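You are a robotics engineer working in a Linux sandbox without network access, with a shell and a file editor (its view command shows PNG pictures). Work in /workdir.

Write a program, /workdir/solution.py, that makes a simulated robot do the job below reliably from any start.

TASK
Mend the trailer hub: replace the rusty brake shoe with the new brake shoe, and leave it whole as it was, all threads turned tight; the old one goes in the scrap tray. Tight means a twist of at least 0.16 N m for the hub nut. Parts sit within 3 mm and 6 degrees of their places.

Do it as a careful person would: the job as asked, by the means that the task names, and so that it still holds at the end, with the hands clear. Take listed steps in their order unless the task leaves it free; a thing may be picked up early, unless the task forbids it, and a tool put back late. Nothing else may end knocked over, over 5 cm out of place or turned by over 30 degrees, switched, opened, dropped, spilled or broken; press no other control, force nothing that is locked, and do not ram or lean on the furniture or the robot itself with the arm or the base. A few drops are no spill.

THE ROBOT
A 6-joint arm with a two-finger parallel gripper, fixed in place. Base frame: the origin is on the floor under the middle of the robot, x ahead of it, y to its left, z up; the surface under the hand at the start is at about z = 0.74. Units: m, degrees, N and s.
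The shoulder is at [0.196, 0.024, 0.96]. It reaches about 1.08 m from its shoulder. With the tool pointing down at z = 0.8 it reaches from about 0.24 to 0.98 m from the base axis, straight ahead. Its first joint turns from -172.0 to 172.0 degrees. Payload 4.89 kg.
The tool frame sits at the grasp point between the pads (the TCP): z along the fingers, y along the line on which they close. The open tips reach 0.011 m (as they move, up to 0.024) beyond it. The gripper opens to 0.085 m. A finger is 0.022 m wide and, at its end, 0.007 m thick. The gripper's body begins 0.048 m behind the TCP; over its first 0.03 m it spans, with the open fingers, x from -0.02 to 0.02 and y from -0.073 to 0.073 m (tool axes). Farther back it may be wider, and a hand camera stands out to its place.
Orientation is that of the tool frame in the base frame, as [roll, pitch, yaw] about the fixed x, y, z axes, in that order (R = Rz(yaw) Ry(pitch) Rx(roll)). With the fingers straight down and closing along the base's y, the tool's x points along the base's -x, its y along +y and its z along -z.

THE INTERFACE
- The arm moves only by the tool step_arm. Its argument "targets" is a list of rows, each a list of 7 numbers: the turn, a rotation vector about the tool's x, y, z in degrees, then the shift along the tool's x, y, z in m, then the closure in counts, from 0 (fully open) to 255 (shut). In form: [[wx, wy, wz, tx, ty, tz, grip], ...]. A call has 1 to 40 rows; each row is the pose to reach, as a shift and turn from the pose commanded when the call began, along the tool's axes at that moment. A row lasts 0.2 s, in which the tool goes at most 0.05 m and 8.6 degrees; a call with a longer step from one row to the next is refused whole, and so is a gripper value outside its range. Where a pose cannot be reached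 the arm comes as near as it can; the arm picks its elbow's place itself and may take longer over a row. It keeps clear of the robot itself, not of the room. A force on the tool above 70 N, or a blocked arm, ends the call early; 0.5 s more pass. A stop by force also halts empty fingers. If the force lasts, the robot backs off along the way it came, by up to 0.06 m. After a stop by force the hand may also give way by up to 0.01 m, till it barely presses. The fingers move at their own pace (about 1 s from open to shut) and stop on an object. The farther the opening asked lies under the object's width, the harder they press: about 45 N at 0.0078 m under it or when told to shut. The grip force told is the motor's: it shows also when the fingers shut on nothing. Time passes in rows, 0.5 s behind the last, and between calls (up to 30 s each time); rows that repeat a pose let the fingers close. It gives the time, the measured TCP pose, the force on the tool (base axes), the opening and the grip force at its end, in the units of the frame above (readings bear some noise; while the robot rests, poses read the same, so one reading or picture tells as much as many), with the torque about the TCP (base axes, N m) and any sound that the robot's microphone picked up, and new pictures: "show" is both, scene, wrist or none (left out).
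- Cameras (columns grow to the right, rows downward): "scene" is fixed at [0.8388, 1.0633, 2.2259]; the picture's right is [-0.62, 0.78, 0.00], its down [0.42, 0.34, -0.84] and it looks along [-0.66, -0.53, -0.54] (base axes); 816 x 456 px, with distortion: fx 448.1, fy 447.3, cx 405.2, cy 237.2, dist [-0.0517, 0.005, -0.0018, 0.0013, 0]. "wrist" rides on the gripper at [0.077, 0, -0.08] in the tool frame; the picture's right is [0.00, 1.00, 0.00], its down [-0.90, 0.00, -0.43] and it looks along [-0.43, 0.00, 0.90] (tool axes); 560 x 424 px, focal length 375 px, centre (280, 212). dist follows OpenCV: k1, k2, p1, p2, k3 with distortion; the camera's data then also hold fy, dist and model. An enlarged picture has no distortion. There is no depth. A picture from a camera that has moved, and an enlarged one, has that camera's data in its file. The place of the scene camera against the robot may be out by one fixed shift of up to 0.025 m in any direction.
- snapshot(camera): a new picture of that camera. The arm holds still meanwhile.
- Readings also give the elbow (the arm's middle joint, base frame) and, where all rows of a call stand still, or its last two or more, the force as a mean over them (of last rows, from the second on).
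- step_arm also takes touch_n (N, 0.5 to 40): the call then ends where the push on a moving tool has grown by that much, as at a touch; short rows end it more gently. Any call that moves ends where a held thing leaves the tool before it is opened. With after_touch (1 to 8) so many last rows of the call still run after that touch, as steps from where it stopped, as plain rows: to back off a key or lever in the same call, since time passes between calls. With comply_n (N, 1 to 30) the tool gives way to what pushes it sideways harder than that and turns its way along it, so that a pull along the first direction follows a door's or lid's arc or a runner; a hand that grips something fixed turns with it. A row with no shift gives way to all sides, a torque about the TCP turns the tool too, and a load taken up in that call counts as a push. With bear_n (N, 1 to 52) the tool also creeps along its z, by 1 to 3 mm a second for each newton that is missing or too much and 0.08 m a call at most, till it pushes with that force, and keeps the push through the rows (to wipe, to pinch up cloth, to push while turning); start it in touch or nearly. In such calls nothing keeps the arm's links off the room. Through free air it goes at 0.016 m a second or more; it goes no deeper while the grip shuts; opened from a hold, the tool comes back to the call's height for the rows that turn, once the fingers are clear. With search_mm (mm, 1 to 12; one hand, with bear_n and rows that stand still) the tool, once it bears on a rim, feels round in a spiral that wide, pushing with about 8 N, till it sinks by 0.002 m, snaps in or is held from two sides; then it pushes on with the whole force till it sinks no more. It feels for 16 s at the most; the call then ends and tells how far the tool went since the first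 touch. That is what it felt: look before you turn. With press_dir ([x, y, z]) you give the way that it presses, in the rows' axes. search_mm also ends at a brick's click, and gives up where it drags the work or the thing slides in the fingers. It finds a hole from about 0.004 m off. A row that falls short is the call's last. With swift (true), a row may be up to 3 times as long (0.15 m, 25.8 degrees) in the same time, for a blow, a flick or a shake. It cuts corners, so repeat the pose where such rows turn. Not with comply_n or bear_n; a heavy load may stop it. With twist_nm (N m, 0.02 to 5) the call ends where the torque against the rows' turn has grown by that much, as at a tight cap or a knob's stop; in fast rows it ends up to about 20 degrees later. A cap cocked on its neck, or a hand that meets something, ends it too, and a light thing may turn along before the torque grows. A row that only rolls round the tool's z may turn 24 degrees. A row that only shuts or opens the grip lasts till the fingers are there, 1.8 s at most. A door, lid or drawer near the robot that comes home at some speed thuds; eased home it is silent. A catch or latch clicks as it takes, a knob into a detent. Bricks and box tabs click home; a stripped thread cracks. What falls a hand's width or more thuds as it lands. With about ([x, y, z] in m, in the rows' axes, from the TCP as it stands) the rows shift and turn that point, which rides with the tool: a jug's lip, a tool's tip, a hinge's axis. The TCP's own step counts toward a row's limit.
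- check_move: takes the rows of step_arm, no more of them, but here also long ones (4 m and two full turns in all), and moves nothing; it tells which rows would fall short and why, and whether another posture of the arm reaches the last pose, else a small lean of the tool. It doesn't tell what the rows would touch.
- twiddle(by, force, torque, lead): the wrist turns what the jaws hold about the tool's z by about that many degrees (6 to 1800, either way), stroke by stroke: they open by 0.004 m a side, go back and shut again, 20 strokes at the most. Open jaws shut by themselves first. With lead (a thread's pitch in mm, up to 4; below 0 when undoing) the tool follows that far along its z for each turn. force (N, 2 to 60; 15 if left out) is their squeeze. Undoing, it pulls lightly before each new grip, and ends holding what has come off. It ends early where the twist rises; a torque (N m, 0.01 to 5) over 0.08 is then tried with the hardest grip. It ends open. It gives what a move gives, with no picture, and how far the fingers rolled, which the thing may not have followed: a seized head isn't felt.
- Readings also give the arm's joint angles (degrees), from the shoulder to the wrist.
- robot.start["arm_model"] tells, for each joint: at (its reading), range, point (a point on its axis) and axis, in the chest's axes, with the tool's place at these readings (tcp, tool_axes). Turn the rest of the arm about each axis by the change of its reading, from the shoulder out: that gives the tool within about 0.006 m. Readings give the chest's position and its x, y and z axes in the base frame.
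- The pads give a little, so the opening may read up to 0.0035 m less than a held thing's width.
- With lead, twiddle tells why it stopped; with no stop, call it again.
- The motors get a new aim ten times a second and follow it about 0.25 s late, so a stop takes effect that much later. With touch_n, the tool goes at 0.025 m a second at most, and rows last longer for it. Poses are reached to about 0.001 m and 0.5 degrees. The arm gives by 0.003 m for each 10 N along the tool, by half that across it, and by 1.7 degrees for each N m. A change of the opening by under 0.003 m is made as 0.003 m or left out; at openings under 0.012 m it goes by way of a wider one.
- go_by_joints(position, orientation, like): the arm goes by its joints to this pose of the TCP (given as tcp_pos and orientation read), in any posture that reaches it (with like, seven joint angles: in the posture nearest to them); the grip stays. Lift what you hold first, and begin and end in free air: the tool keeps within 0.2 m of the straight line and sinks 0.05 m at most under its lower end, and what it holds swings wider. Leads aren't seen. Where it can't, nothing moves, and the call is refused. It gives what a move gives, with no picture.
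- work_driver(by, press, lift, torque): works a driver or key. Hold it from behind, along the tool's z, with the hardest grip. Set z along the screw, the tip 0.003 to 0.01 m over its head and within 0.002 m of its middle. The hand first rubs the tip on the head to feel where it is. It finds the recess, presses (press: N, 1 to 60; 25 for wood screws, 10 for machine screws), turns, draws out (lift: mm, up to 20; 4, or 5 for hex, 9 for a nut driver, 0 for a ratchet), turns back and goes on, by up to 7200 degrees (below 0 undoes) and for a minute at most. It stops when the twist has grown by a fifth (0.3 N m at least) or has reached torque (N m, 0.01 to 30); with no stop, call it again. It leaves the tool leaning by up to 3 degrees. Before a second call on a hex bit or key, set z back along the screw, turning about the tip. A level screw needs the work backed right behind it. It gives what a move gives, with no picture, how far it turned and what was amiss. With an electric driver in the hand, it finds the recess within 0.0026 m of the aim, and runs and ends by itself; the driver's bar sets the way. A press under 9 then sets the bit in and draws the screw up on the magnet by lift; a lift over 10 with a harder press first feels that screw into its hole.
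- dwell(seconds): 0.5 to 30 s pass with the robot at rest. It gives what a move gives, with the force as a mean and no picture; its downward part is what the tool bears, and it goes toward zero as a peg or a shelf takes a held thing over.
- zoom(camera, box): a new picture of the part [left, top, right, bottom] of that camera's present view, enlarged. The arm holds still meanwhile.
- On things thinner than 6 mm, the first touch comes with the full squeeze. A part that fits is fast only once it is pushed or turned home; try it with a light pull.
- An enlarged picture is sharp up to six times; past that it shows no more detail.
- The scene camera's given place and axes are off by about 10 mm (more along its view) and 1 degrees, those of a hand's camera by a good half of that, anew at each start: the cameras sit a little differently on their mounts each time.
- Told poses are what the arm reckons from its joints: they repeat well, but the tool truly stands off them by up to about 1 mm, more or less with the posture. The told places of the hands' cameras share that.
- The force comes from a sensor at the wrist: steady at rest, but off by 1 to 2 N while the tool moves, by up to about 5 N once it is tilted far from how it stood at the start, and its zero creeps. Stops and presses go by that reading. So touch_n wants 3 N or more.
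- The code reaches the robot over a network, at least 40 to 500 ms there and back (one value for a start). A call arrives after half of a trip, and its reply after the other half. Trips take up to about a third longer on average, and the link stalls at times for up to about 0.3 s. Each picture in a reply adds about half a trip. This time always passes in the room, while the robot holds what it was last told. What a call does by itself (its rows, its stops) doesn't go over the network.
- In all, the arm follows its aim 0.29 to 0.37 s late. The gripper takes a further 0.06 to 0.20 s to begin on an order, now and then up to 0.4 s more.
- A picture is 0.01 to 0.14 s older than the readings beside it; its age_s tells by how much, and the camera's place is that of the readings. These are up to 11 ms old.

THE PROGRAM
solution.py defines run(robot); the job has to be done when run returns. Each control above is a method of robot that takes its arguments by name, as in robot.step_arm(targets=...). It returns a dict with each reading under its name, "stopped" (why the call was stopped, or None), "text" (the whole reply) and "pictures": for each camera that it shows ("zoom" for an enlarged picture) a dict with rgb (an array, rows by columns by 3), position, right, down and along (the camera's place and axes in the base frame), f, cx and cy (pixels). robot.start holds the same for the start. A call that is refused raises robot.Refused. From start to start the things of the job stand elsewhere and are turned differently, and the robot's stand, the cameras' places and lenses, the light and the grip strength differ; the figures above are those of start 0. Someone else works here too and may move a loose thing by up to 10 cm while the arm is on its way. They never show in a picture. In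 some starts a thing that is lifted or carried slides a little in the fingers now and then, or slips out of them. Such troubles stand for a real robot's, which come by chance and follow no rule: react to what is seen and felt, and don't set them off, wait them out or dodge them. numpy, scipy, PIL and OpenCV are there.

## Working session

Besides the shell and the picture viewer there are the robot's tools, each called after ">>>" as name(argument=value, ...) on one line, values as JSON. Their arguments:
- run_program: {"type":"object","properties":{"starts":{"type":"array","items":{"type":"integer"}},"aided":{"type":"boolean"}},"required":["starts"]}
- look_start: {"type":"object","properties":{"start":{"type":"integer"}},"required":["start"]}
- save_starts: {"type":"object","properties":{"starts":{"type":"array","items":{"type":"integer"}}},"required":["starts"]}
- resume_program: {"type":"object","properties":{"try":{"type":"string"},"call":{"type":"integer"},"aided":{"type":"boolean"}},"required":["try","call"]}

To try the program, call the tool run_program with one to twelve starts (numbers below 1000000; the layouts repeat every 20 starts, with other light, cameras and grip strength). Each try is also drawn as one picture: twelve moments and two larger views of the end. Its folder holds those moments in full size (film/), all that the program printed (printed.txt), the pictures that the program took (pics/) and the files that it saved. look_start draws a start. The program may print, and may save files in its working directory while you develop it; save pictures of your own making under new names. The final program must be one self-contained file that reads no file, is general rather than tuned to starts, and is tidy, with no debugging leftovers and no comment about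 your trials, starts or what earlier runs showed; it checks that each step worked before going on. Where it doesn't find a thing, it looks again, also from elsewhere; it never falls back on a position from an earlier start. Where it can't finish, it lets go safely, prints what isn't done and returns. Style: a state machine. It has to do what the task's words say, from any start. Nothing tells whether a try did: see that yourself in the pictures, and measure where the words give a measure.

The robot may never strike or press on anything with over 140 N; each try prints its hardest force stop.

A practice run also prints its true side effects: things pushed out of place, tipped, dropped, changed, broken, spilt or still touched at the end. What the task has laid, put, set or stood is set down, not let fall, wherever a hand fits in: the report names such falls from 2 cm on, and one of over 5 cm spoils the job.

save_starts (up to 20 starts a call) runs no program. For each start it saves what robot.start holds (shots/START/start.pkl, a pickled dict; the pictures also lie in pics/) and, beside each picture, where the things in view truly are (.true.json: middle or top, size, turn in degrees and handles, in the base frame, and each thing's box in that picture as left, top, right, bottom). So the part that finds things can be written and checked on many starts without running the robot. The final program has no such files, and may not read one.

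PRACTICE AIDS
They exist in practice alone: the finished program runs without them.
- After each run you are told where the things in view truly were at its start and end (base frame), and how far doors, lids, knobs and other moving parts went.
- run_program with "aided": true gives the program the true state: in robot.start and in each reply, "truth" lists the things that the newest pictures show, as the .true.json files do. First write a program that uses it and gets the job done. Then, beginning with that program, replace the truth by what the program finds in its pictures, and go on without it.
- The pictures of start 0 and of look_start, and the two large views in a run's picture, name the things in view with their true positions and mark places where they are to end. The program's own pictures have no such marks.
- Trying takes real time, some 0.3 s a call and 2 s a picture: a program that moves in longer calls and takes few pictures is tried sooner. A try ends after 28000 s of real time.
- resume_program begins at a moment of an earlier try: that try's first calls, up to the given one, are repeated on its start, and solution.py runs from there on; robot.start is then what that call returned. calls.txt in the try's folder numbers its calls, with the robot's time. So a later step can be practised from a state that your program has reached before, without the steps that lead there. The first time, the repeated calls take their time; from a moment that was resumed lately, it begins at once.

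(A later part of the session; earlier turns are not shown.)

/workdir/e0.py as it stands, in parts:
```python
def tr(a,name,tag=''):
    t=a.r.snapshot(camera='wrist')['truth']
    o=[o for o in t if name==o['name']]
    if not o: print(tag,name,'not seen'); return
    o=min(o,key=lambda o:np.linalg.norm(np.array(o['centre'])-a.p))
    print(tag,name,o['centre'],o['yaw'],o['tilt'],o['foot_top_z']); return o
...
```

```bash
cd /workdir && python - <<'EOF'
import pickle,json,glob,numpy as np
for n in range(20):
    T={}
    for f in glob.glob(f'shots/{n}/pics/*.true.json'):
        t=json.load(open(f)); t=t['things'] if isinstance(t,dict) else t
        for o in t: T[o['name']]=o
    s=pickle.load(open(f'shots/{n}/start.pkl','rb'))
    g=lambda k:np.array(T[k].get('centre',T[k].get('top'))) if k in T else np.full(3,np.nan)
    k=[k for k in ('brake drum','stub axle stand','dust cap') if k in T][0]
    H=g(k); y=T[k]['yaw']; u=np.radians(y+180); R=np.array([[np.cos(u),np.sin(u)],[-np.sin(u),np.cos(u)]])
    hd=np.degrees(np.arctan2(H[1],H[0]-.06))
    sh=g('brake shoe'); tr=g('shoe scrap'); B=np.array([.06,0])
    print(n,k[:5],H,'r %.2f hd %.0f'%(np.hypot(*(H[:2]-B)),hd),'yaw',y,'out-hd %.0f'%((y+90-hd+180)%360-180),'shoe',(R@(sh-H)[:2]).round(3),'r %.2f'%np.hypot(*(sh[:2]-B)),'yaw',(T['brake shoe']['yaw']-y)%360 if 'brake shoe' in T else None,'tray',(R@(tr-H)[:2]).round(3),'r %.2f'%np.hypot(*(tr[:2]-B)),s['tcp_pos'],s['chest position'],s['arm_model']['point'][0])
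EOF
```

```text
0 brake [ 0.27  -0.67   0.815] r 0.70 hd -73 yaw -180.0 out-hd -17 shoe [0.177 0.054] r 0.73 yaw 351.0 tray [0.335 0.075] r 0.81 [0.2915, -0.532, 1.1075] [-0.0001, 0.0, 0.9599] [0.06, 0.0, 0.0]
1 brake [ 0.665 -0.283  0.815] r 0.67 hd -25 yaw -135.0 out-hd -20 shoe [0.184 0.098] r 0.67 yaw 34.0 tray [0.335 0.075] r 0.79 [0.5198, -0.166, 1.1136] [0.0001, -0.0001, 0.96] [0.06, 0.0, 0.0]
2 brake [ 0.735 -0.212  0.815] r 0.71 hd -17 yaw -135.0 out-hd -28 shoe [0.189 0.108] r 0.73 yaw 168.0 tray [0.335 0.075] r 0.86 [0.4998, 0.1387, 1.1315] [-0.0001, 0.0, 0.96] [0.06, 0.0, 0.0]
3 brake [ 0.736 -0.353  0.815] r 0.76 hd -28 yaw -135.0 out-hd -17 shoe [0.172 0.09 ] r 0.75 yaw 0.0 tray [0.334 0.076] r 0.86 [0.3956, -0.5071, 1.1072] [-0.0001, -0.0001, 0.9599] [0.06, 0.0, 0.0]
4 brake [ 0.7   -0.247  0.815] r 0.69 hd -21 yaw -135.0 out-hd -24 shoe [0.172 0.09 ] r 0.70 yaw 0.0 tray [0.334 0.074] r 0.83 [0.5601, -0.0255, 1.0756] [0.0, 0.0002, 0.9601] [0.06, 0.0, 0.0]
5 brake [ 0.594 -0.283  0.815] r 0.60 hd -28 yaw -135.0 out-hd -17 shoe [0.196 0.026] r 0.67 yaw 155.0 tray [0.335 0.075] r 0.72 [0.44, -0.4141, 1.0741] [0.0002, 0.0001, 0.9599] [0.06, 0.0, 0.0]
6 brake [ 0.735 -0.212  0.815] r 0.71 hd -17 yaw -135.0 out-hd -28 shoe [0.173 0.091] r 0.73 yaw 0.0 tray [0.335 0.075] r 0.86 [0.5859, -0.1011, 1.1269] [0.0002, -0.0001, 0.9601] [0.06, 0.0, 0.0]
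7 brake [ 0.665 -0.353  0.815] r 0.70 hd -30 yaw -135.0 out-hd -15 shoe [0.2   0.035] r 0.75 yaw 338.0 tray [0.335 0.075] r 0.79 [0.2261, -0.4189, 1.0906] [0.0001, 0.0, 0.9599] [0.06, 0.0, 0.0]
8 brake [ 0.806 -0.283  0.815] r 0.80 hd -21 yaw -135.0 out-hd -24 shoe [0.205 0.099] r 0.82 yaw 14.0 tray [0.335 0.075] r 0.93 [0.4297, 0.1206, 1.1779] [0.0, -0.0003, 0.96] [0.06, 0.0, 0.0]
9 brake [ 0.736 -0.283  0.815] r 0.73 hd -23 yaw -135.0 out-hd -22 shoe [0.172 0.091] r 0.74 yaw 0.0 tray [0.334 0.076] r 0.86 [0.4314, -0.3191, 1.1089] [0.0001, -0.0, 0.9598] [0.06, 0.0, 0.0]
10 brake [ 0.771 -0.318  0.815] r 0.78 hd -24 yaw -135.0 out-hd -21 shoe [0.172 0.09 ] r 0.78 yaw 0.0 tray [0.335 0.075] r 0.90 [0.559, -0.1952, 1.1476] [0.0001, -0.0001, 0.96] [0.06, 0.0, 0.0]
11 brake [ 0.27  -0.62   0.815] r 0.65 hd -71 yaw 180.0 out-hd -19 shoe [0.172 0.09 ] r 0.65 yaw 0.0 tray [0.335 0.075] r 0.77 [0.4864, -0.2785, 1.1649] [0.0, -0.0002, 0.9599] [0.06, 0.0, 0.0]
12 brake [ 0.665 -0.283  0.815] r 0.67 hd -25 yaw -135.0 out-hd -20 shoe [0.173 0.091] r 0.67 yaw 0.0 tray [0.335 0.075] r 0.79 [0.3437, -0.3235, 1.1498] [-0.0001, -0.0, 0.9601] [0.06, 0.0, 0.0]
13 brake [ 0.736 -0.424  0.815] r 0.80 hd -32 yaw -135.0 out-hd -13 shoe [0.172 0.09 ] r 0.77 yaw 0.0 tray [0.334 0.076] r 0.87 [0.5262, -0.1722, 1.1021] [0.0, -0.0001, 0.9601] [0.06, 0.0, 0.0]
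14 brake [ 0.665 -0.424  0.815] r 0.74 hd -35 yaw -135.0 out-hd -10 shoe [0.197 0.011] r 0.79 yaw 0.0 tray [0.335 0.075] r 0.80 [0.5153, 0.0546, 1.1151] [-0.0, -0.0001, 0.96] [0.06, 0.0, 0.0]
15 brake [ 0.806 -0.353  0.815] r 0.83 hd -25 yaw -135.0 out-hd -20 shoe [0.172 0.09 ] r 0.82 yaw 0.0 tray [0.335 0.075] r 0.93 [0.4826, -0.1182, 1.0778] [0.0, 0.0, 0.96] [0.06, 0.0, 0.0]
16 brake [0.62  0.17  0.815] r 0.59 hd 17 yaw -90.0 out-hd -17 shoe [0.169 0.002] r 0.65 yaw 8.0 tray [0.335 0.075] r 0.70 [0.5544, -0.1096, 1.1277] [-0.0, -0.0, 0.96] [0.06, 0.0, 0.0]
17 brake [ 0.22  -0.77   0.815] r 0.79 hd -78 yaw -180.0 out-hd -12 shoe [0.193 0.067] r 0.79 yaw 193.0 tray [0.335 0.075] r 0.85 [0.1073, -0.422, 1.0872] [-0.0, 0.0001, 0.9601] [0.06, 0.0, 0.0]
18 brake [ 0.735 -0.354  0.815] r 0.76 hd -28 yaw -135.0 out-hd -17 shoe [0.184 0.038] r 0.80 yaw 43.0 tray [0.335 0.075] r 0.86 [0.4593, 0.1588, 1.155] [0.0001, 0.0002, 0.9599] [0.06, 0.0, 0.0]
19 brake [ 0.735 -0.354  0.815] r 0.76 hd -28 yaw -135.0 out-hd -17 shoe [0.173 0.091] r 0.75 yaw 0.0 tray [0.335 0.075] r 0.86 [0.2777, -0.387, 1.0977] [0.0, -0.0001, 0.96] [0.06, 0.0, 0.0]
```

```bash
cd /workdir && grep -h -m3 -i "reach" runs/*/printed.txt | cut -c1-400 | head -8; cat > arm.py <<'EOF'
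import cv2
import numpy as np
from scipy.optimize import least_squares, minimize
from scipy.spatial.transform import Rotation

UP = np.array([0.0, 0.0, 1.0])
FULL_OPENING = 0.0853


class Trouble(Exception):
    """A step did not work and has to be looked at again."""


class Dropped(Trouble):
    """The held part has left the fingers."""


def wrap(angle, period=360.0):
    return (angle + period / 2) % period - period / 2


def polar(radius, angle, z=0.0):
    return np.array([radius * np.cos(np.radians(angle)), radius * np.sin(np.radians(angle)), z])


def heading(vector):
    return np.degrees(np.arctan2(vector[1], vector[0]))


def span(a, b):
    """Level distance between two points."""
    return float(np.hypot(a[0] - b[0], a[1] - b[1]))


def at_height(point, z):
    return np.array([point[0], point[1], z])


def turn(axis, angle):
    return Rotation.from_euler(axis, angle, degrees=True).as_matrix()


def down(yaw, lean=0.0):
    """Fingers down, the camera on the side of yaw; lean swings the fingertips to that side."""
    return turn("z", yaw) @ turn("x", 180) @ turn("y", lean)


def yaw_of(axes):
    return heading(axes[:, 1]) + 90


def tip_reach(opening):
    """How far the fingertips stand beyond the TCP at this opening."""
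    return 0.024 - 0.935 * (0.05715 - np.sqrt(0.05715 ** 2 - (opening / 2 - 0.005) ** 2))


class Arm:
    """Moves the tool to poses in the base frame and watches what it holds."""

    def __init__(self, robot):
        self.robot = robot
        self.now = robot.start
        self.closure = 0
        self.held_width = None
        self.sounds = ""
        model = robot.start["arm_model"]
        self.base = np.array(model["point"][0]) + robot.start["chest position"]
        self.side_step = abs((np.array(model["tcp"]) - model["point"][0]) @ model["axis"][1])
        self.roll_limit = model["range"][6][1] - 2

    @property
    def place(self):
        return np.array(self.now["tcp_pos"], float)

    @property
    def axes(self):
        return Rotation.from_euler("xyz", self.now["orientation"], degrees=True).as_matrix()

    @property
    def yaw(self):
        return yaw_of(self.axes)

    @property
    def opening(self):
        return self.now["grip_width"]

    @property
    def push(self):
        return self.now["force"][2]

    def wrist_roll(self, place, yaw):
        """The last joint's angle with the fingers down at this place and yaw."""
        swing = heading(place - self.base) - np.degrees(np.arcsin(self.side_step / span(place, self.base)))
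        return wrap(swing + 180 - yaw), swing

    def can_roll(self, place, yaw):
        return abs(self.wrist_roll(place, yaw)[0]) < self.roll_limit

    def rows(self, places, axes, pace):
        """Rows along a polyline, turning the way that keeps the wrist inside its range."""
        start, first = self.place, self.axes
        line = np.vstack([start, places])
        roll, swing = self.wrist_roll(line[-1], yaw_of(axes))
        joints = self.now["joint angles"]
        rough = wrap(swing - joints[0]) - (roll - joints[6])
        spin = rough + wrap(yaw_of(axes) - yaw_of(first) - rough)
        rest = Rotation.from_matrix(first.T @ turn("z", -spin) @ axes).as_rotvec()
        marks = np.r_[0, np.cumsum(np.linalg.norm(np.diff(line, axis=0), axis=1) + 1e-9)]
        angle = abs(spin) + np.degrees(np.linalg.norm(rest))
        count = int(np.ceil(max(marks[-1] / pace, angle / 8.0, 1)))
        rows = []
        for share in np.arange(1, count + 1) / count:
            point = np.array([np.interp(share * marks[-1], marks, line[:, k]) for k in range(3)])
            pose = turn("z", spin * share) @ first @ Rotation.from_rotvec(rest * share).as_matrix()
            rows.append([*Rotation.from_matrix(first.T @ pose).as_rotvec(degrees=True), *first.T @ (point - start)])
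        return rows

    def send(self, rows, **options):
        self.take(self.robot.step_arm(targets=[[*map(float, row), self.closure] for row in rows], **options))

    def take(self, reply):
        self.now = reply
        self.sounds += "".join(line for line in reply["text"].split("\n") if line.startswith("heard"))
        if self.held_width is not None and self.opening < self.held_width - 0.002:
            self.held_width = None
            raise Dropped("the part has left the fingers")

    def follow(self, places, axes=None, pace=0.04):
        """Goes through free air along the places."""
        axes = self.axes if axes is None else axes
        rows = np.array(self.rows(places, axes, pace))
        while len(rows):
            part, rows = rows[:40], rows[40:]
            self.send(part)
            if self.now["stopped"] or "out of reach" in self.now["text"]:
                if "left the tool" not in (self.now["stopped"] or ""):
                    raise Trouble("the arm was stopped on its way")
            done = Rotation.from_rotvec(part[-1, :3], degrees=True)
            for row in rows:
                row[:3] = (done.inv() * Rotation.from_rotvec(row[:3], degrees=True)).as_rotvec(degrees=True)
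                row[3:] = done.inv().apply(row[3:] - part[-1, 3:])

    def go(self, place, axes=None, pace=0.04, within=0.003):
        """Goes straight to a pose, and corrects till the reading agrees."""
        axes = self.axes if axes is None else axes
        for _ in range(5):
            miss = (self.place - place) * [1, 1, min(1.0, within / 0.0007)]
            skew = np.degrees(Rotation.from_matrix(self.axes.T @ axes).magnitude())
            if np.linalg.norm(miss) < within and skew < max(0.4, within * 500):
                return
            self.follow([place], axes, pace)

    def rise(self, z, pace=0.02):
        self.go(at_height(self.place, z), pace=pace)

    def feel(self, z, force=3.0, pace=0.005):
        """Lowers the tool to z; tells whether it met something on the way."""
        pace = max(pace, abs(self.place[2] - z) / 39)
        self.send(self.rows([at_height(self.place, z)], self.axes, pace), touch_n=force)
        return bool(self.now["stopped"])

    def jaws(self, opening):
        self.held_width = None
        self.closure = int(np.clip(round(255 * (1 - opening / FULL_OPENING)), 0, 255))
        self.send([[0] * 6])

    def reaches(self, places, axes):
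        """Whether the arm could go along these places, ending with these axes."""
        if not self.can_roll(places[-1], yaw_of(axes)):
            return False
        rows = self.rows(places, axes, 0.04)
        rows = rows[::-max(1, -(-len(rows) // 40))][::-1]
        reply = self.robot.check_move(targets=[[*map(float, row), self.closure] for row in rows])
        return "every row is in reach" in reply["text"]
EOF
cat > collect.py <<'EOF'
import pickle
class C:
    def __init__(s,robot):
        s.r=robot; s.a=Arm(robot); s.n=0; s.T={}
        s.note(robot.start.get('truth'))
    def note(s,t):
        s.t=t or []
        for o in s.t: s.T[o['name']]=o
    def look(s,tag,box=None):
        r=s.r.snapshot(camera='wrist') if box is None else s.r.zoom(camera='wrist',box=box)
        p=r['pictures']['wrist' if box is None else 'zoom']
        pickle.dump((p,{k:v for k,v in s.a.now.items() if k!='pictures'},r.get('truth')),open(f'v{s.n:03d}_{tag}.pkl','wb')); s.n+=1
        if box is None: s.note(r.get('truth'))
        return p
    def zoom(s,tag,p,P,half=50):
        d=np.array(P)-p['position']; z=d@p['along']
        u=p['cx']+p['f']*(d@p['right'])/z; v=p['cy']+p['f']*(d@p['down'])/z
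        hw=half*560/424; u=np.clip(u,hw,560-hw); v=np.clip(v,half,424-half)
        return s.look(tag,[int(u-hw),int(v-half),int(u+hw),int(v+half)])
    def near(s,name,P):
        o=[o for o in s.t if o['name']==name]
        return min(o,key=lambda o:span(o['centre'],P)) if o else None
    def W(s,u,v,h=0): return at_height(s.H,.745)+turn('z',s.U)@[u,v,h]
    def hop(s,P,yaw,h=.19):
        a=s.a; z=.745+h
        a.rise(max(a.place[2],z)); a.go(at_height(P,z),down(s.U+yaw),pace=.03)
        a.go(P,down(s.U+yaw),pace=.03)
    def say(s,tag):
        l=s.a.now; print(tag,'t',l['t'],'h %.4f'%(l['tcp_pos'][2]-.745),'F',l['force'],'w',l['grip_width'],l['gripper_force'],s.a.sounds); s.a.sounds=''
    def grip(s,P,yaw,w,op,tiph,close=0):
        a=s.a; z=.745+tiph+tip_reach(w)
        a.jaws(op); a.go(at_height(P,z+.025),down(s.U+yaw),within=.0003)
        if a.feel(z,pace=.01): s.say('  early touch')
        a.jaws(close)
        if abs(a.opening-w)>.003: s.say('  MISS'); raise Trouble('miss')
        a.held_width=a.opening
    def pull(s,name):
        a=s.a; F=[]
        for k in range(9):
            a.send([[0,0,0,0,0,-.0015]]*2); F.append(a.push)
        print('  pull',name,F,a.sounds); a.sounds=''
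    def put(s,P,yaw,tiph,w,op,h=.19):
        a=s.a; z=.745+tiph+tip_reach(w)
        s.hop(at_height(P,z+.02),yaw,h); a.go(at_height(P,z+.012),within=.0004); t=a.feel(z-.005,4)
        a.jaws(op); a.rise(a.place[2]+.04)
    def press(s,name,P,op,h,fmax):
        a=s.a; z=.745+h+tip_reach(op)
        a.jaws(op); a.go(at_height(P,z+.012),within=.0004); a.feel(z-.003); F=[]
        for k in range(14):
            a.send([[0,0,0,0,0,.003]]*2); F.append((round((a.place[2]-z)*1000,1),a.push,a.sounds)); a.sounds=''
            if a.push>fmax or F[-1][2]: break
        print('  press',name,F); a.rise(.745+.19)
def run(robot):
    s=C(robot); a=s.a
    s.H=np.array(s.T.get('brake drum',s.T.get('stub axle stand'))['centre']); s.U=wrap(s.T.get('stub axle stand',s.T.get('brake drum'))['yaw']+180)
    W=s.W; U=s.U
    a.go(W(0,.04,.33),down(U+90)); s.look('cal')
    for yaw,h,u,v in ((90,.20,0,0),(200,.20,0,0),(200,.28,0,0),(-10,.28,0,0),(-10,.20,0,0),(90,.24,0,-.05)):
        try: a.go(W(u,v,h),down(U+yaw)); s.look('cal')
        except Trouble: print('cal view out of reach',yaw,h)
    a.go(W(.2,.08,.24),down(U+90)); s.look('survey'); a.go(W(-.2,.03,.24)); s.look('survey')
    a.go(W(0,0,.2)); a.jaws(.01); a.go(W(0,0,.185),within=.0004); a.feel(.745+.16); s.say('captouch'); a.rise(.745+.2)
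    spots=[(-.155,.14),(-.09,.145),(-.025,.145),(.04,.145),(-.23,.13),(-.31,.12),(.26,-.08),(.19,-.11),(-.37,0),(-.37,-.08)]
    ok=[q for q in spots if a.reaches([W(*q,.19),W(*q,.02)],down(U+90))]; print('spots',ok)
    parts={'dust cap':(.05,.07,.101,.026,.047),'hub nut':(.03,.046,.124,.003,.016),'thrust washer':(.038,.052,.118,.001,.006),'small bearing':(.047,.06,.103,.007,.015),'brake drum':(.066,.085,.032,.05,.077),'steady cap':(.016,.03,.062,.0015,.01),'steady spring':(.0125,.021,.048,.003,.013)}
    spot={'dust cap':ok[5],'hub nut':ok[0],'thrust washer':ok[1],'small bearing':ok[4],'brake drum':(-.22,-.045),'steady cap':ok[3],'steady spring':ok[2]}
    seat=lambda n:W(-.057,0) if 'steady' in n else W(0,0)
    yawof=lambda n:180 if 'steady' in n else 90
    last={}
    def fetch(n,P,yaw,tiph=None):
        w,op,b,t,ht=parts[n]
        s.hop(at_height(P,.745+.13+ht/2),yaw); a.jaws(op); s.look('hover '+n); o=s.near(n,P)
        if o is None: a.rise(.745+.3); s.look('search '+n); o=s.near(n,P)
        if span(o['centre'],P)>.005 or o['tilt']>3 or o['foot_top_z'][0]>.747: print('  MOVED',n,(turn('z',-U)@(np.array(o['centre'])-W(0,0))).round(3),'was',(turn('z',-U)@(P-W(0,0))).round(3),o['tilt'],o['foot_top_z'])
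        P=np.array(o['centre']); 
        if n=='hub nut': yaw=90+wrap(o['yaw']-U,60)
        if 'steady' in n: P=P-polar(.003,U+yaw)
        s.hop(at_height(P,.745+ht+.04),yaw,.15); p=s.look('near '+n); s.zoom('nearz '+n,p,o['centre'],80)
        s.grip(P,yaw,w,op,o['foot_top_z'][0]-.745+(t if tiph is None else tiph),.008 if n=='steady spring' else 0); s.look('gripped '+n)
    def remove(n):
        w,op,b,t,ht=parts[n]; P=seat(n); yaw=yawof(n)
        s.hop(at_height(P,.745+.19),yaw); a.jaws(op); p=s.look('seat '+n)
        if n=='hub nut': s.zoom('seatz '+n,p,W(0,0,.14),80)
        s.grip(P,yaw,w,op,b+t,.008 if n=='steady spring' else 0)
        H=.235 if n=='brake drum' else .20 if n=='dust cap' else .19
        try:
            if n=='hub nut':
                a.held_width=None
                for k in range(4):
                    a.take(robot.twiddle(by=-1800,force=25,lead=-1.5)); print('  twiddle',a.now.get('fingers rolled'),a.now['stopped'],a.place[2]-.745,a.opening)
                    if a.now['stopped']: break
                a.jaws(0); a.held_width=a.opening
            elif n in('dust cap','small bearing','steady cap'): s.pull(n)
            a.rise(.745+H); s.look('lifted '+n)
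            s.put(W(*spot[n]),yaw,t,w,op,H); last[n]=W(*spot[n])+(polar(.003,U+yaw) if 'steady' in n else 0); return
        except Dropped: s.say('  DROP '+n); P=a.place
        for k in range(3):
            try:
                a.rise(.745+.2); s.look('dropped '+n); o=s.near(n,P); print('  lies',o); 
                if o['foot_top_z'][0]<.747: last[n]=np.array(o['centre']); return
                fetch(n,np.array(o['centre']),yaw); s.put(W(*spot[n]),yaw,t,w,op,H); last[n]=W(*spot[n]); return
            except Dropped: s.say('  DROP '+n)
    def refit(n):
        w,op,b,t,ht=parts[n]; P=seat(n); yaw=yawof(n)
        H=.235 if n=='brake drum' else .20 if n=='dust cap' else .185
        for k in range(4):
            try:
                fetch(n,last[n],yaw,.005 if n=='small bearing' else None)
                s.hop(at_height(P,.745+H),yaw,H); p=s.look('held '+n); o=s.near(n,P); s.zoom('heldz '+n,p,o['centre'],90)
                print('  held',n,((np.array(o['centre'])-a.place)@a.axes).round(4),o['tilt'])
                z=.745+b+t+tip_reach(w)
                if 'steady' in n: a.go(at_height(P,z+.03))
                a.go(at_height(P,a.place[2]-.002),within=.0003); a.feel(z-.005,4,.008); print('  stop above seat %.4f'%(a.place[2]-z))
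                if n=='small bearing' and a.place[2]-z>.004: a.feel(z,8); print('  stop above seat %.4f'%(a.place[2]-z))
                break
            except Dropped:
                s.say('  DROP '+n); Q=a.place; a.rise(.745+.2); s.look('dropped '+n); o=s.near(n,Q); print('  lies',o); last[n]=np.array(o['centre'])
        if n=='hub nut':
            a.held_width=None
            for k in range(4):
                a.take(robot.twiddle(by=1800,force=20,lead=1.5,torque=.35)); print('  twiddle',a.now.get('fingers rolled'),a.now['stopped'],a.place[2]-z,a.opening)
                if a.now['stopped']: break
        a.jaws(op); a.rise(a.place[2]+.035)
        if n=='small bearing': s.press(n,P,.029,.118,40)
        if n=='steady cap': s.press(n,P,.008,.072,45)
        if n=='dust cap': s.press(n,P,.02,.148,50)
        a.rise(.745+.19); s.look('done '+n); o=s.near(n,P); print('done',n,(turn('z',-U)@(np.array(o['centre'])-W(0,0))).round(4),o['tilt'])
    for n in list(parts)[:5]: remove(n)
    def brake(tag):
        for yaw,u,v in ((90,0,-.03),(180,0,0),(0,0,0)):
            s.hop(W(u,v,.185),yaw); s.look(tag)
    a.jaws(.085); brake('brake'); o=s.T['rusty brake shoe']; print('rusty',(turn('z',-U)@(np.array(o['centre'])-W(0,0))).round(3))
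    for n in list(parts)[5:]: remove(n)
    corner={1:45,-1:135}
    for sg in (1,-1):
        s.hop(W(0,sg*.041,.19),90); s.grip(W(0,sg*.041),90,.046,.056,.0515,.038); s.say('spring'); a.rise(.745+.19); s.look('lifted return spring')
        s.put(W(*polar(.109,corner[sg])[:2]),corner[sg],.0155,.046,.056)
    a.jaws(.085); brake('bare')
    G=W(*polar(.0745,160)[:2]); s.hop(at_height(G,.745+.19),70); s.grip(G,70,.0067,.017,.0505); a.rise(.745+.19)
    s.hop(W(.22,.1,.17),70); s.look('tray'); T=np.array(s.T['shoe scrap']['top']); print('tray',(turn('z',-U)@(T-W(0,0))).round(3))
    s.put(T+turn('z',U)@[-.035,.033,0],70,.0245,.0067,.02,.12); s.look('scrapped')
    s.hop(W(.18,.06,.17),90); a.jaws(.085); s.look('hover shoe'); o=s.near('brake shoe',W(.18,.06)); y=o['yaw']; print('shoe',(turn('z',-U)@(np.array(o['centre'])-W(0,0))).round(3),y-U)
    for off in (20,32):
        G=np.array(o['centre'])-polar(.0485,y)+polar(.0745,y+off)
        if a.can_roll(G,y+off-90): break
    s.hop(at_height(G,.745+.09),y+off-90-U,.15); s.look('near shoe'); s.grip(G,y+off-90-U,.0067,.02,.0205); s.look('gripped shoe')
    G=W(*polar(.0745,180+off)[:2]); s.hop(at_height(G,.745+.19),90+off); a.go(at_height(G,.745+.11),within=.0003); s.look('held shoe'); a.feel(.745+.069,4); s.say('shoe')
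    a.jaws(.016); a.rise(.745+.19); a.jaws(.085); brake('newshoe'); print(s.near('brake shoe',G))
    for sg in (-1,1):
        P=W(*polar(.109,corner[sg])[:2]); s.hop(at_height(P,.745+.12),corner[sg]); a.jaws(.056); p=s.look('hover return spring'); o=s.near('return spring',P); s.zoom('nearz return spring',p,o['centre'],100); print('  spring',o['tilt'],span(o['centre'],P))
        s.grip(np.array(o['centre']),wrap(o['yaw']+90-U-corner[sg],180)+corner[sg],.046,.056,.0155,.038)
        s.hop(W(0,sg*.041,.19),90); s.look('held return spring'); a.go(W(0,sg*.041,.09),within=.0003); a.feel(.745+.068,4); s.say('spring in'); a.jaws(.056); a.rise(.745+.19)
    a.jaws(.085); brake('springs'); print([(o['centre'],o['tilt']) for o in s.t if 'return' in o['name']])
    for n in list(parts)[::-1]: refit(n)
EOF
cat arm.py collect.py > solution.py
```

```text
 | t: 8.6 ; tcp_pos: [0.2316, -0.7266, 1.0045] ; orientation: [-165.0, -78.6, -107.9] ; force: [0.6, 1.1, 0.7] ; wrist_torque: [0.08, -0.09, -0.13] ; grip_width: 0.0853 ; gripper_force: 0.1 ; joint angles: [-84.4, 40.4, 0.0, 107.2, 226.5, 98.2, -175.4] ; elbow: [0.094, -0.274, 1.284] ; out of reach, approached as far as the arm can: row 23 (row 23: joint 6 at its end (1 is at the shoulder); short 
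 | t: 12.9 ; tcp_pos: [0.2889, -0.4911, 0.9185] ; orientation: [-170.5, -80.8, -100.1] ; force: [0.1, -0.5, 0.9] ; wrist_torque: [0.14, -0.11, -0.06] ; grip_width: 0.0853 ; gripper_force: 0.0 ; joint angles: [-70.6, 47.0, 0.0, 134.9, 262.3, 109.6, -175.2] ; elbow: [0.17, -0.291, 1.2499] ; out of reach, approached as far as the arm can: row 1 (row 1: joint 6 at its end (1 is at the shoulder); short
 | t: 14.4 ; tcp_pos: [0.2199, -0.4925, 0.9338] ; orientation: [-160.0, -80.0, -110.9] ; force: [1.0, -0.1, 0.5] ; wrist_torque: [0.08, -0.1, -0.21] ; grip_width: 0.0853 ; gripper_force: 0.1 ; joint angles: [-83.7, 44.3, 0.0, 142.0, 266.9, 96.8, -175.4] ; elbow: [0.099, -0.294, 1.2641] ; out of reach, approached as far as the arm can: row 3 (row 3: joint 6 at its end (1 is at the shoulder); short 
over | t: 192.9 ; tcp_pos: [0.0203, -0.5403, 0.8293] ; orientation: [-179.8, 0.0, 90.2] ; force: [0.4, 0.4, -0.8] ; wrist_torque: [-0.05, 0.06, 0.02] ; grip_width: 0.03 ; gripper_force: 45.0 ; out of reach, approached as far as the arm can: row 5 (row 5: the arm would meet the robot's body; short by 0.015 m and 0.0 degrees)
set | t: 193.9 ; tcp_pos: [0.0203, -0.5402, 0.8281] ; orientation: [-179.8, -0.1, 90.2] ; force: [1.1, 0.4, -0.3] ; wrist_torque: [-0.05, 0.16, 0.02] ; grip_width: 0.03 ; gripper_force: 44.2 ; out of reach, approached as far as the arm can: row 1 (row 1: the arm would meet the robot's body; short by 0.015 m and 0.0 degrees)
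over | t: 211.6 ; tcp_pos: [-0.0397, -0.5446, 0.9525] ; orientation: [-179.9, -0.1, 90.2] ; force: [0.6, -0.6, -0.4] ; wrist_torque: [0.07, 0.09, 0.01] ; grip_width: 0.0 ; gripper_force: 33.6 ; out of reach, approached as far as the arm can: row 3 (row 3: the arm would meet the robot's body; short by 0.004 m and 0.0 degrees)
{'stopped': None, 'text': "would fall short: row 2 (row 2: the arm would meet the robot's body; short by 0.06 m and 0.0 degrees; another posture of the arm reaches the last pose)", 'would fall short': "row 2 (row 2: the arm would meet the robot's body; short by 0.06 m and 0.0 degrees; another posture of the arm reaches the last pose)", 'truth': [{'name': 'brake shoe', 'centre': [0.447, -0.616, 0.7
{'stopped': None, 'text': 'every row is in reach', 'every row is in reach': '', 'truth': [{'name': 'brake shoe', 'centre': [0.447, -0.616, 0.761], 'size': [0.061, 0.148, 0.033], 'yaw': 171.0, 'tilt': 0, 'foot_top_z': [0.745, 0.778]}, {'name': 'brake drum', 'centre': [0.27, -0.67, 0.815], 'size': [0.172, 0.172, 0.077], 'yaw': -180.0, 'tilt': 0, 'foot_top_z': [0.777, 0.854]}, {'name': 'dust cap', 'c
```

>>> run_program(starts=[1], aided=true)

```text
start 1: the program crashed; ended at 284 s after 89 calls; force stops 1, the hardest at 74 N; side effects: hub washer is still touched; hub nut is still touched; picture: runs/028_start1/film.png
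truly, at the start (base frame, m): brake shoe middle [0.726, -0.084, 0.761], turned -101.0 degrees; brake drum middle [0.665, -0.283, 0.815], turned -135.0 degrees; dust cap middle [0.665, -0.283, 0.87], turned -135.0 degrees; shoe scrap top [0.849, 0.007, 0.749], turned -135.0 degrees; stub axle stand middle [0.665, -0.283, 0.816], turned -135.0 degrees; brake pan middle [0.651, -0.268, 0.746], turned -135.0 degrees
truly, at the end (base frame, m): brake shoe middle [0.726, -0.084, 0.761], turned -101.0 degrees; brake drum middle [0.665, -0.283, 0.815], turned -135.0 degrees; small bearing middle [0.665, -0.283, 0.855], turned -135.0 degrees; thrust washer middle [0.665, -0.283, 0.866], turned -135.0 degrees; hub nut middle [0.665, -0.283, 0.884], turned 45.0 degrees; dust cap middle [0.36, -0.418, 0.769], turned -131.0 degrees; shoe scrap top [0.849, 0.007, 0.749], turned -135.0 degrees; stub axle stand middle [0.665, -0.283, 0.816], turned -135.0 degrees; brake pan middle [0.651, -0.268, 0.746], turned -135.0 degrees; brake leaflet middle [0.896, -0.46, 0.873], turned -139.0 degrees; scrap tray middle [0.849, 0.007, 0.76], turned -135.0 degrees; fuse pan middle [0.799, -0.417, 0.504], turned -135.0 degrees
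captouch t 35.8 h 0.1723 F [-0.7, -0.1, 0.9] w 0.01 0.2 
spots [(-0.155, 0.14), (-0.09, 0.145), (-0.025, 0.145), (0.04, 0.145), (-0.23, 0.13), (-0.31, 0.12), (0.26, -0.08), (0.19, -0.11), (-0.37, 0), (-0.37, -0.08)]
  pull dust cap [-2.2, -8.1, -0.4, -0.9, -0.5, -0.3, -0.1, -0.6, -0.3] heard: pop
  twiddle -701.0 None 0.1543 0.0451
  twiddle -720.0 None 0.15710000000000002 0.0451
  twiddle -181.0 it turns too hard, or the strokes slip, at about 1.05 N m 0.15749999999999997 0.0456
  DROP hub nut t 276.7 h 0.1906 F [-0.4, -0.3, -0.5] w 0.0304 38.8 
  lies {'name': 'hub nut', 'centre': [0.665, -0.283, 0.922], 'size': [0.03, 0.035, 0.016], 'yaw': 42.0, 'tilt': 0, 'foot_top_z': [0.913, 0.93]}
Traceback (most recent call last):
  File "solution.py", line 302, in run
    for n in list(parts)[:5]: remove(n)
                              ~~~~~~^^^
  File "solution.py", line 275, in remove
    fetch(n,np.array(o['centre']),yaw); s.put(W(*spot[n]),yaw,t,w,op,H); last[n]=W(*spot[n]); return
    ~~~~~^^^^^^^^^^^^^^^^^^^^^^^^^^^^^
  File "solution.py", line 246, in fetch
    s.hop(at_height(P,.745+.13+ht/2),yaw); a.jaws(op); s.look('hover '+n); o=s.near(n,P)
    ~~~~~^^^^^^^^^^^^^^^^^^^^^^^^^^^^^^^^
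  File "solution.py", line 201, in hop
    a.go(P,down(s.U+yaw),pace=.03)
    ~~~~^^^^^^^^^^^^^^^^^^^^^^^^^^
  File "solution.py", line 151, in go
    self.follow([place], axes, pace)
    ~~~~~~~~~~~^^^^^^^^^^^^^^^^^^^^^
  File "solution.py", line 137, in follow
    raise Trouble("the arm was stopped on its way")
<run_path>.Trouble: the arm was stopped on its way
```

```bash
cd /workdir && sed -n '68,89p' runs/028_start1/calls.txt; ls runs/028_start1 runs/028_start1/film; cat > pk.py <<'EOF'
import sys,pickle,cv2,numpy as np
out,cols,sc=sys.argv[1],int(sys.argv[2]),float(sys.argv[3]); ims=[]
for f in sys.argv[4:]:
    im=pickle.load(open(f,'rb'))[0]['rgb'][:,:,::-1]
    im=cv2.resize(im,(int(560*sc),int(424*sc)),interpolation=cv2.INTER_AREA)
    cv2.putText(im,f.split('/')[-2][:3]+' '+f.split('/')[-1][:-4],(4,14),0,.45,(0,255,0),1); ims.append(im)
while len(ims)%cols: ims.append(ims[0]*0)
cv2.imwrite(out,np.vstack([np.hstack(ims[i:i+cols]) for i in range(0,len(ims),cols)]))
EOF
python pk.py m.png 4 .8 runs/028_start1/v*.pkl
```

```text
68 82.7 s snapshot
69 83.0 s zoom
70 84.1 s step_arm
71 85.1 s step_arm
72 86.1 s step_arm
73 87.1 s step_arm
74 88.1 s step_arm
75 89.1 s step_arm
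76 90.9 s step_arm
77 92.5 s step_arm
78 157.2 s twiddle
79 224.1 s twiddle
80 273.3 s twiddle
81 275.5 s step_arm
82 276.7 s step_arm
83 277.7 s step_arm
84 277.9 s snapshot
85 279.0 s step_arm
86 280.2 s step_arm
87 281.2 s step_arm
88 282.4 s step_arm
89 283.5 s step_arm
runs/028_start1:
calls.txt
film
film.png
pics
printed.txt
solution.py
v000_cal.pkl
v001_cal.pkl
v002_cal.pkl
v003_cal.pkl
v004_cal.pkl
v005_cal.pkl
v006_cal.pkl
v007_survey.pkl
v008_survey.pkl
v009_seat dust cap.pkl
v010_lifted dust cap.pkl
v011_seat hub nut.pkl
v012_seatz hub nut.pkl
v013_dropped hub nut.pkl

runs/028_start1/film:
00_0s.png
01_16s.png
02_21s.png
03_32s.png
04_43s.png
05_55s.png
06_61s.png
07_72s.png
08_83s.png
09_157s.png
10_224s.png
11_284s.png
```

View /workdir/m.png

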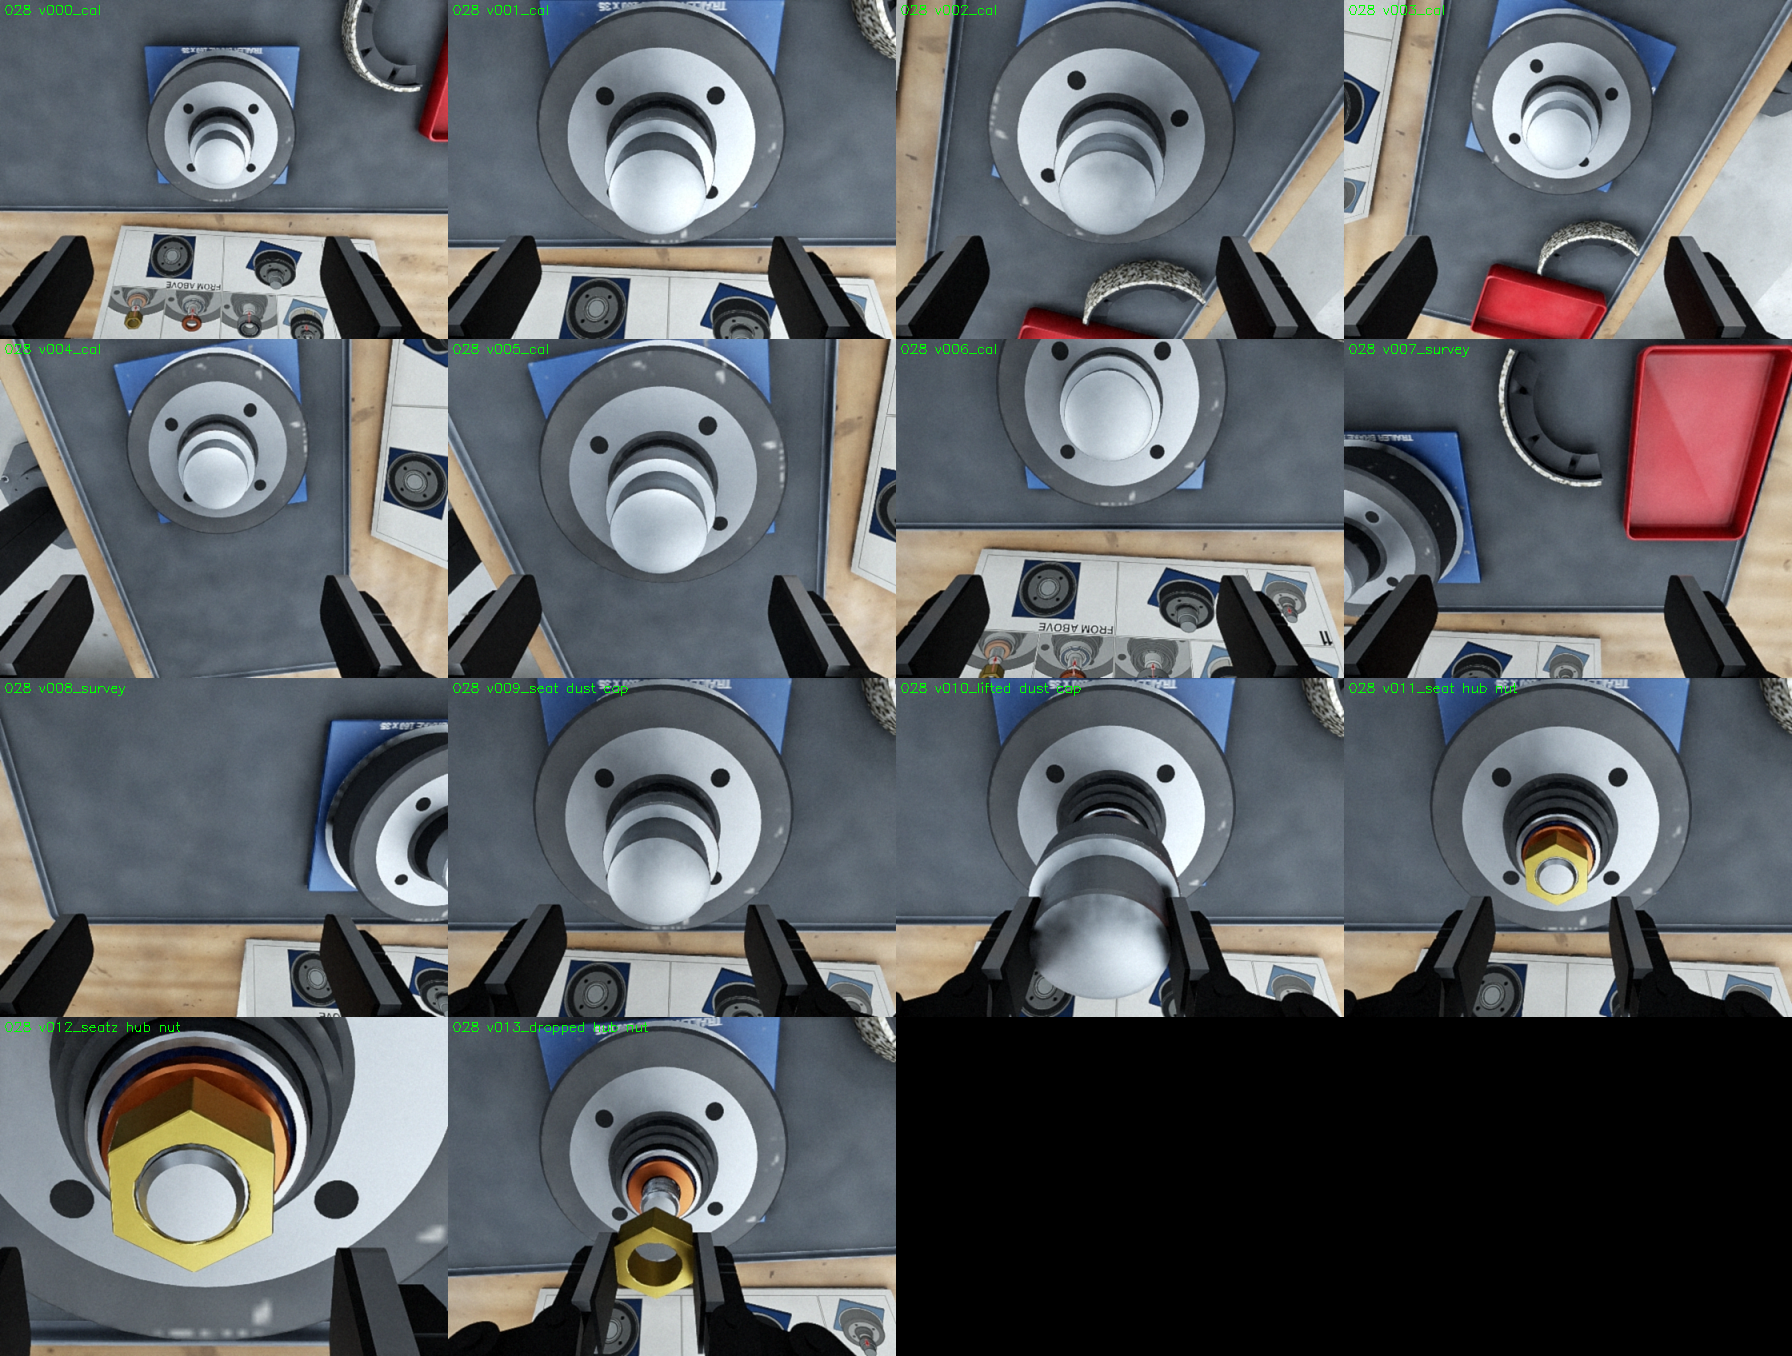

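```bash
cd /workdir && python - <<'EOF'
s=open('collect.py').read()
old=s[s.index("                a.held_width=None\n                for k in range(4):\n                    a.take(robot.twiddle(by=-1800"):s.index("            elif n in('dust cap'")]
new='''                a.jaws(.044); roll=a.now['joint angles'][6]; extra=60*np.floor((172-roll)/60); yaw0=a.yaw-extra; z=a.place[2]
                for k in range(9):
                    a.go(at_height(P,z),down(yaw0),within=.0006); a.jaws(0)
                    st=300 if roll+extra-300>-173 else 240
                    a.send([[0,0,-st*i/15,0,0,-.0015*st/360*i/15] for i in range(1,16)]); l=a.now; z+=.0015*st/360
                    a.send([[0,0,0,0,0,-.004]]*2); print('  stroke',k,st,l['force'],l['wrist_torque'][2],l['grip_width'],'pull',a.push,round(a.place[2]-z,4))
                    if a.place[2]-z>.002: break
                    a.send([[0,0,0,0,0,.004]]); a.jaws(.044)
                a.held_width=w
'''
s=s.replace(old,new).replace("a.held_width=a.opening\n","a.held_width=w\n")
s=s.replace("        a.jaws(op); a.go(at_height(P,z+.025),down(s.U+yaw),within=.0003)\n","        a.jaws(op); a.go(at_height(P,z+.025),down(s.U+yaw),within=.0004)\n")
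open('collect.py','w').write(s)
s=open('arm.py').read()
s=s.replace("                return\n            self.follow([place], axes, pace)","                return\n            if _>=2: print('      go',_,(miss*1000).round(1),round(skew,2),file=LOG)\n            self.follow([place], axes, pace)")
open('arm_dbg.py','w').write(s+"\nLOG=open('go.log','w',buffering=1)\n")
EOF
cat arm_dbg.py collect.py > solution.py
```

```text
(no output)
```

>>> run_program(starts=[1,14], aided=true)

```text
start 1: the program ran to its end; ended at 1030 s after 672 calls; force stops 0; side effects: none; picture: runs/029_start1/film.png
truly, at the start (base frame, m): brake shoe middle [0.726, -0.084, 0.761], turned -101.0 degrees; brake drum middle [0.665, -0.283, 0.815], turned -135.0 degrees; dust cap middle [0.665, -0.283, 0.87], turned -135.0 degrees; shoe scrap top [0.849, 0.007, 0.749], turned -135.0 degrees; stub axle stand middle [0.665, -0.283, 0.816], turned -135.0 degrees; brake pan middle [0.651, -0.268, 0.746], turned -135.0 degrees
truly, at the end (base frame, m): brake drum middle [0.665, -0.282, 0.815], turned -136.0 degrees; dust cap middle [0.665, -0.282, 0.87], turned -142.0 degrees; rusty brake shoe middle [0.834, 0.004, 0.765], turned -135.0 degrees; shoe scrap top [0.849, 0.007, 0.749], turned -135.0 degrees; stub axle stand middle [0.665, -0.283, 0.816], turned -135.0 degrees; brake pan middle [0.651, -0.269, 0.746], turned -135.0 degrees; brake leaflet middle [0.896, -0.46, 0.873], turned -139.0 degrees; scrap tray middle [0.849, 0.007, 0.76], turned -135.0 degrees
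0.6] -0.04 0.03 pull -10.5 0.0
  stroke 2 300 [-0.3, 0.6, -0.2] -0.04 0.03 pull -11.1 -0.0001
  stroke 3 300 [-0.4, 2.6, 0.9] -0.04 0.03 pull -8.0 0.0001
  stroke 4 300 [-0.2, -0.1, 0.8] -0.03 0.03 pull -0.2 0.0041
  pull small bearing [-2.4, -8.3, -8.8, -0.7, -0.9, -0.4, 0.2, -0.1, -0.3] 
rusty [-0.047  0.001  0.046]
  pull steady cap [-2.1, -7.9, -11.2, 1.0, 0.1, -0.2, -0.1, 0.1, -0.5] heard: pop
spring t 397.8 h 0.0729 F [-0.3, -0.8, 0.2] w 0.046 30.2 
spring t 420.1 h 0.0732 F [-1.7, -1.3, 2.3] w 0.046 30.3 
tray [0.335 0.075 0.004]
shoe [0.184 0.098 0.016] -146.0
shoe t 523.2 h 0.0794 F [-1.5, -1.5, -1.8] w 0.0065 39.4 
{'name': 'brake shoe', 'centre': [0.631, -0.316, 0.791], 'size': [0.061, 0.148, 0.033], 'yaw': -135.0, 'tilt': 0, 'foot_top_z': [0.775, 0.808]}
  spring 0 0.0014142135623730963
spring in t 570.8 h 0.0726 F [-0.7, -0.7, -0.1] w 0.046 30.7 
  spring 0 0.0010000000000000009
spring in t 600.6 h 0.0727 F [-0.1, -0.5, 0.8] w 0.046 30.1 
[([0.636, -0.255, 0.794], 0), ([0.694, -0.312, 0.794], 0)]
  held steady spring [0.0027 0.0008 0.02  ] 0
  stop above seat 0.0209
done steady spring [-0.0587  0.0007  0.054 ] 0
  held steady cap [0.0033 0.0004 0.021 ] 0
  stop above seat 0.0067
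  press steady cap [(np.float64(0.5), 6.6, ''), (np.float64(0.4), 13.0, ''), (np.float64(0.2), 19.7, ''), (np.float64(-0.5), 24.8, 'heard: snap')]
done steady cap [-0.0601  0.0007  0.067 ] 0
  held brake drum [ 0.0014 -0.0001  0.0292] 0
  stop above seat 0.0003
done brake drum [0.     0.0014 0.07  ] 0
  held small bearing [ 0.0004 -0.0002  0.0187] 0
  stop above seat 0.0012
  press small bearing [(np.float64(3.2), 5.8, ''), (np.float64(3.1), 12.4, ''), (np.float64(2.9), 18.6, ''), (np.float64(0.4), 19.3, ''), (np.float64(-0.4), 23.7, ''), (np.float64(-0.2), 30.3, ''), (np.float64(-0.2), 36.3, ''), (np.float64(-0.3), 43.1, '')]
done small bearing [0.   0.   0.11] 0
  held thrust washer [0.0001 0.0005 0.0202] 1
  stop above seat -0.0009
done thrust washer [0.    0.    0.121] 0
  held hub nut [ 0.0007 -0.0003  0.0183] 1
  stop above seat 0.0067
  twiddle 1040.0 None 0.0029243818968932578 0.0451
  twiddle 383.0 the twist at the wrist rose to the torque asked for 0.002224381896893224 0.0451
done hub nut [0.    0.    0.132] 0
  held dust cap [ 0.0001 -0.0003  0.0219] 0
  stop above seat 0.0008
  press dust cap [(np.float64(1.3), 6.2, ''), (np.float64(1.1), 12.5, ''), (np.float64(1.0), 17.0, ''), (np.float64(-0.1), 21.7, 'heard: snap')]
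done dust cap [0.0007 0.0007 0.125 ] 0

start 14: the program ran to its end; ended at 1026 s after 671 calls; force stops 0; side effects: none; picture: runs/029_start14/film.png
truly, at the start (base frame, m): brake shoe middle [0.796, -0.277, 0.761], turned -135.0 degrees; brake drum middle [0.665, -0.424, 0.815], turned -135.0 degrees; dust cap middle [0.665, -0.424, 0.87], turned -135.0 degrees; shoe scrap top [0.849, -0.134, 0.749], turned -135.0 degrees
truly, at the end (base frame, m): brake drum middle [0.666, -0.424, 0.815], turned -134.0 degrees; small bearing middle [0.665, -0.424, 0.855], turned -134.0 degrees; dust cap middle [0.666, -0.424, 0.87], turned -135.0 degrees; rusty brake shoe middle [0.836, -0.138, 0.765], turned -134.0 degrees; shoe scrap top [0.849, -0.134, 0.749], turned -135.0 degrees; stub axle stand middle [0.665, -0.424, 0.816], turned -135.0 degrees; brake pan middle [0.651, -0.41, 0.746], turned -135.0 degrees; brake leaflet middle [0.907, -0.639, 0.873], turned -129.0 degrees; scrap tray middle [0.849, -0.134, 0.76], turned -135.0 degrees
0.7, -1.4] 
  DROP brake drum t 305.4 h 0.0871 F [0.5, 2.6, 14.2] w 0.0583 40.8 
  lies {'name': 'brake drum', 'centre': [0.54, -0.61, 0.783], 'size': [0.172, 0.172, 0.077], 'yaw': -135.0, 'tilt': 0, 'foot_top_z': [0.745, 0.822]}
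rusty [-0.048  0.     0.046]
  pull steady cap [-4.9, -8.5, -14.0, -0.1, 0.0, -0.1, -0.4, -0.2, -0.1] heard: pop
spring t 406.9 h 0.0732 F [0.0, -0.6, 0.6] w 0.0461 31.3 
spring t 432.6 h 0.0730 F [-0.2, -0.5, 0.3] w 0.0461 32.1 
tray [0.335 0.075 0.004]
shoe [0.197 0.011 0.016] -180.0
shoe t 526.8 h 0.0995 F [0.6, 0.4, -2.4] w 0.0068 40.9 
{'name': 'brake shoe', 'centre': [0.631, -0.459, 0.791], 'size': [0.061, 0.148, 0.033], 'yaw': -135.0, 'tilt': 0, 'foot_top_z': [0.775, 0.808]}
  spring 0 0.0010000000000000009
spring in t 577.0 h 0.0723 F [0.4, -0.4, 0.6] w 0.0461 35.1 
  spring 0 0.0014142135623730963
spring in t 602.5 h 0.0729 F [0.0, -0.4, 0.7] w 0.0461 35.3 
[([0.637, -0.394, 0.794], 0), ([0.694, -0.452, 0.794], 0)]
  held steady spring [0.0029 0.0002 0.0184] 0
  stop above seat 0.0193
done steady spring [-0.0601  0.0007  0.054 ] 0
  held steady cap [0.0033 0.0001 0.0204] 0
  stop above seat 0.0009
  press steady cap [(np.float64(-0.1), 5.8, ''), (np.float64(-0.2), 11.4, ''), (np.float64(-0.4), 17.3, ''), (np.float64(-1.3), 21.3, 'heard: snap')]
done steady cap [-0.0594  0.      0.067 ] 0
  held brake drum [-0.0004  0.0002  0.029 ] 0
  stop above seat 0.0005
done brake drum [ 0.0007 -0.0007  0.07  ] 0
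  held small bearing [-0.0006  0.0005  0.0186] 0
  stop above seat 0.0096
  stop above seat 0.0020
  press small bearing [(np.float64(2.9), 5.3, ''), (np.float64(1.7), 9.0, ''), (np.float64(1.2), 13.8, ''), (np.float64(1.1), 19.4, ''), (np.float64(-1.0), 21.8, ''), (np.float64(-1.0), 27.9, ''), (np.float64(-0.9), 34.0, ''), (np.float64(-0.9), 39.6, ''), (np.float64(-0.9), 45.1, '')]
done small bearing [0.   0.   0.11] 0
  held thrust washer [0.0015 0.0006 0.0205] 0
  stop above seat 0.0221
done thrust washer [-0.0007  0.0007  0.121 ] 0
  held hub nut [0.0005 0.0006 0.0191] 1
  stop above seat 0.0067
  twiddle 1050.0 None 0.002824381896893269 0.0454
  twiddle 383.0 the twist at the wrist rose to the torque asked for 0.001924381896893257 0.0454
done hub nut [0.    0.    0.132] 0
  held dust cap [0.0003 0.0007 0.0226] 0
  stop above seat 0.0013
  press dust cap [(np.float64(0.7), 5.8, ''), (np.float64(0.5), 11.7, ''), (np.float64(0.1), 17.7, ''), (np.float64(-0.8), 21.4, 'heard: snap')]
done dust cap [ 0.0007 -0.0007  0.125 ] 0
```

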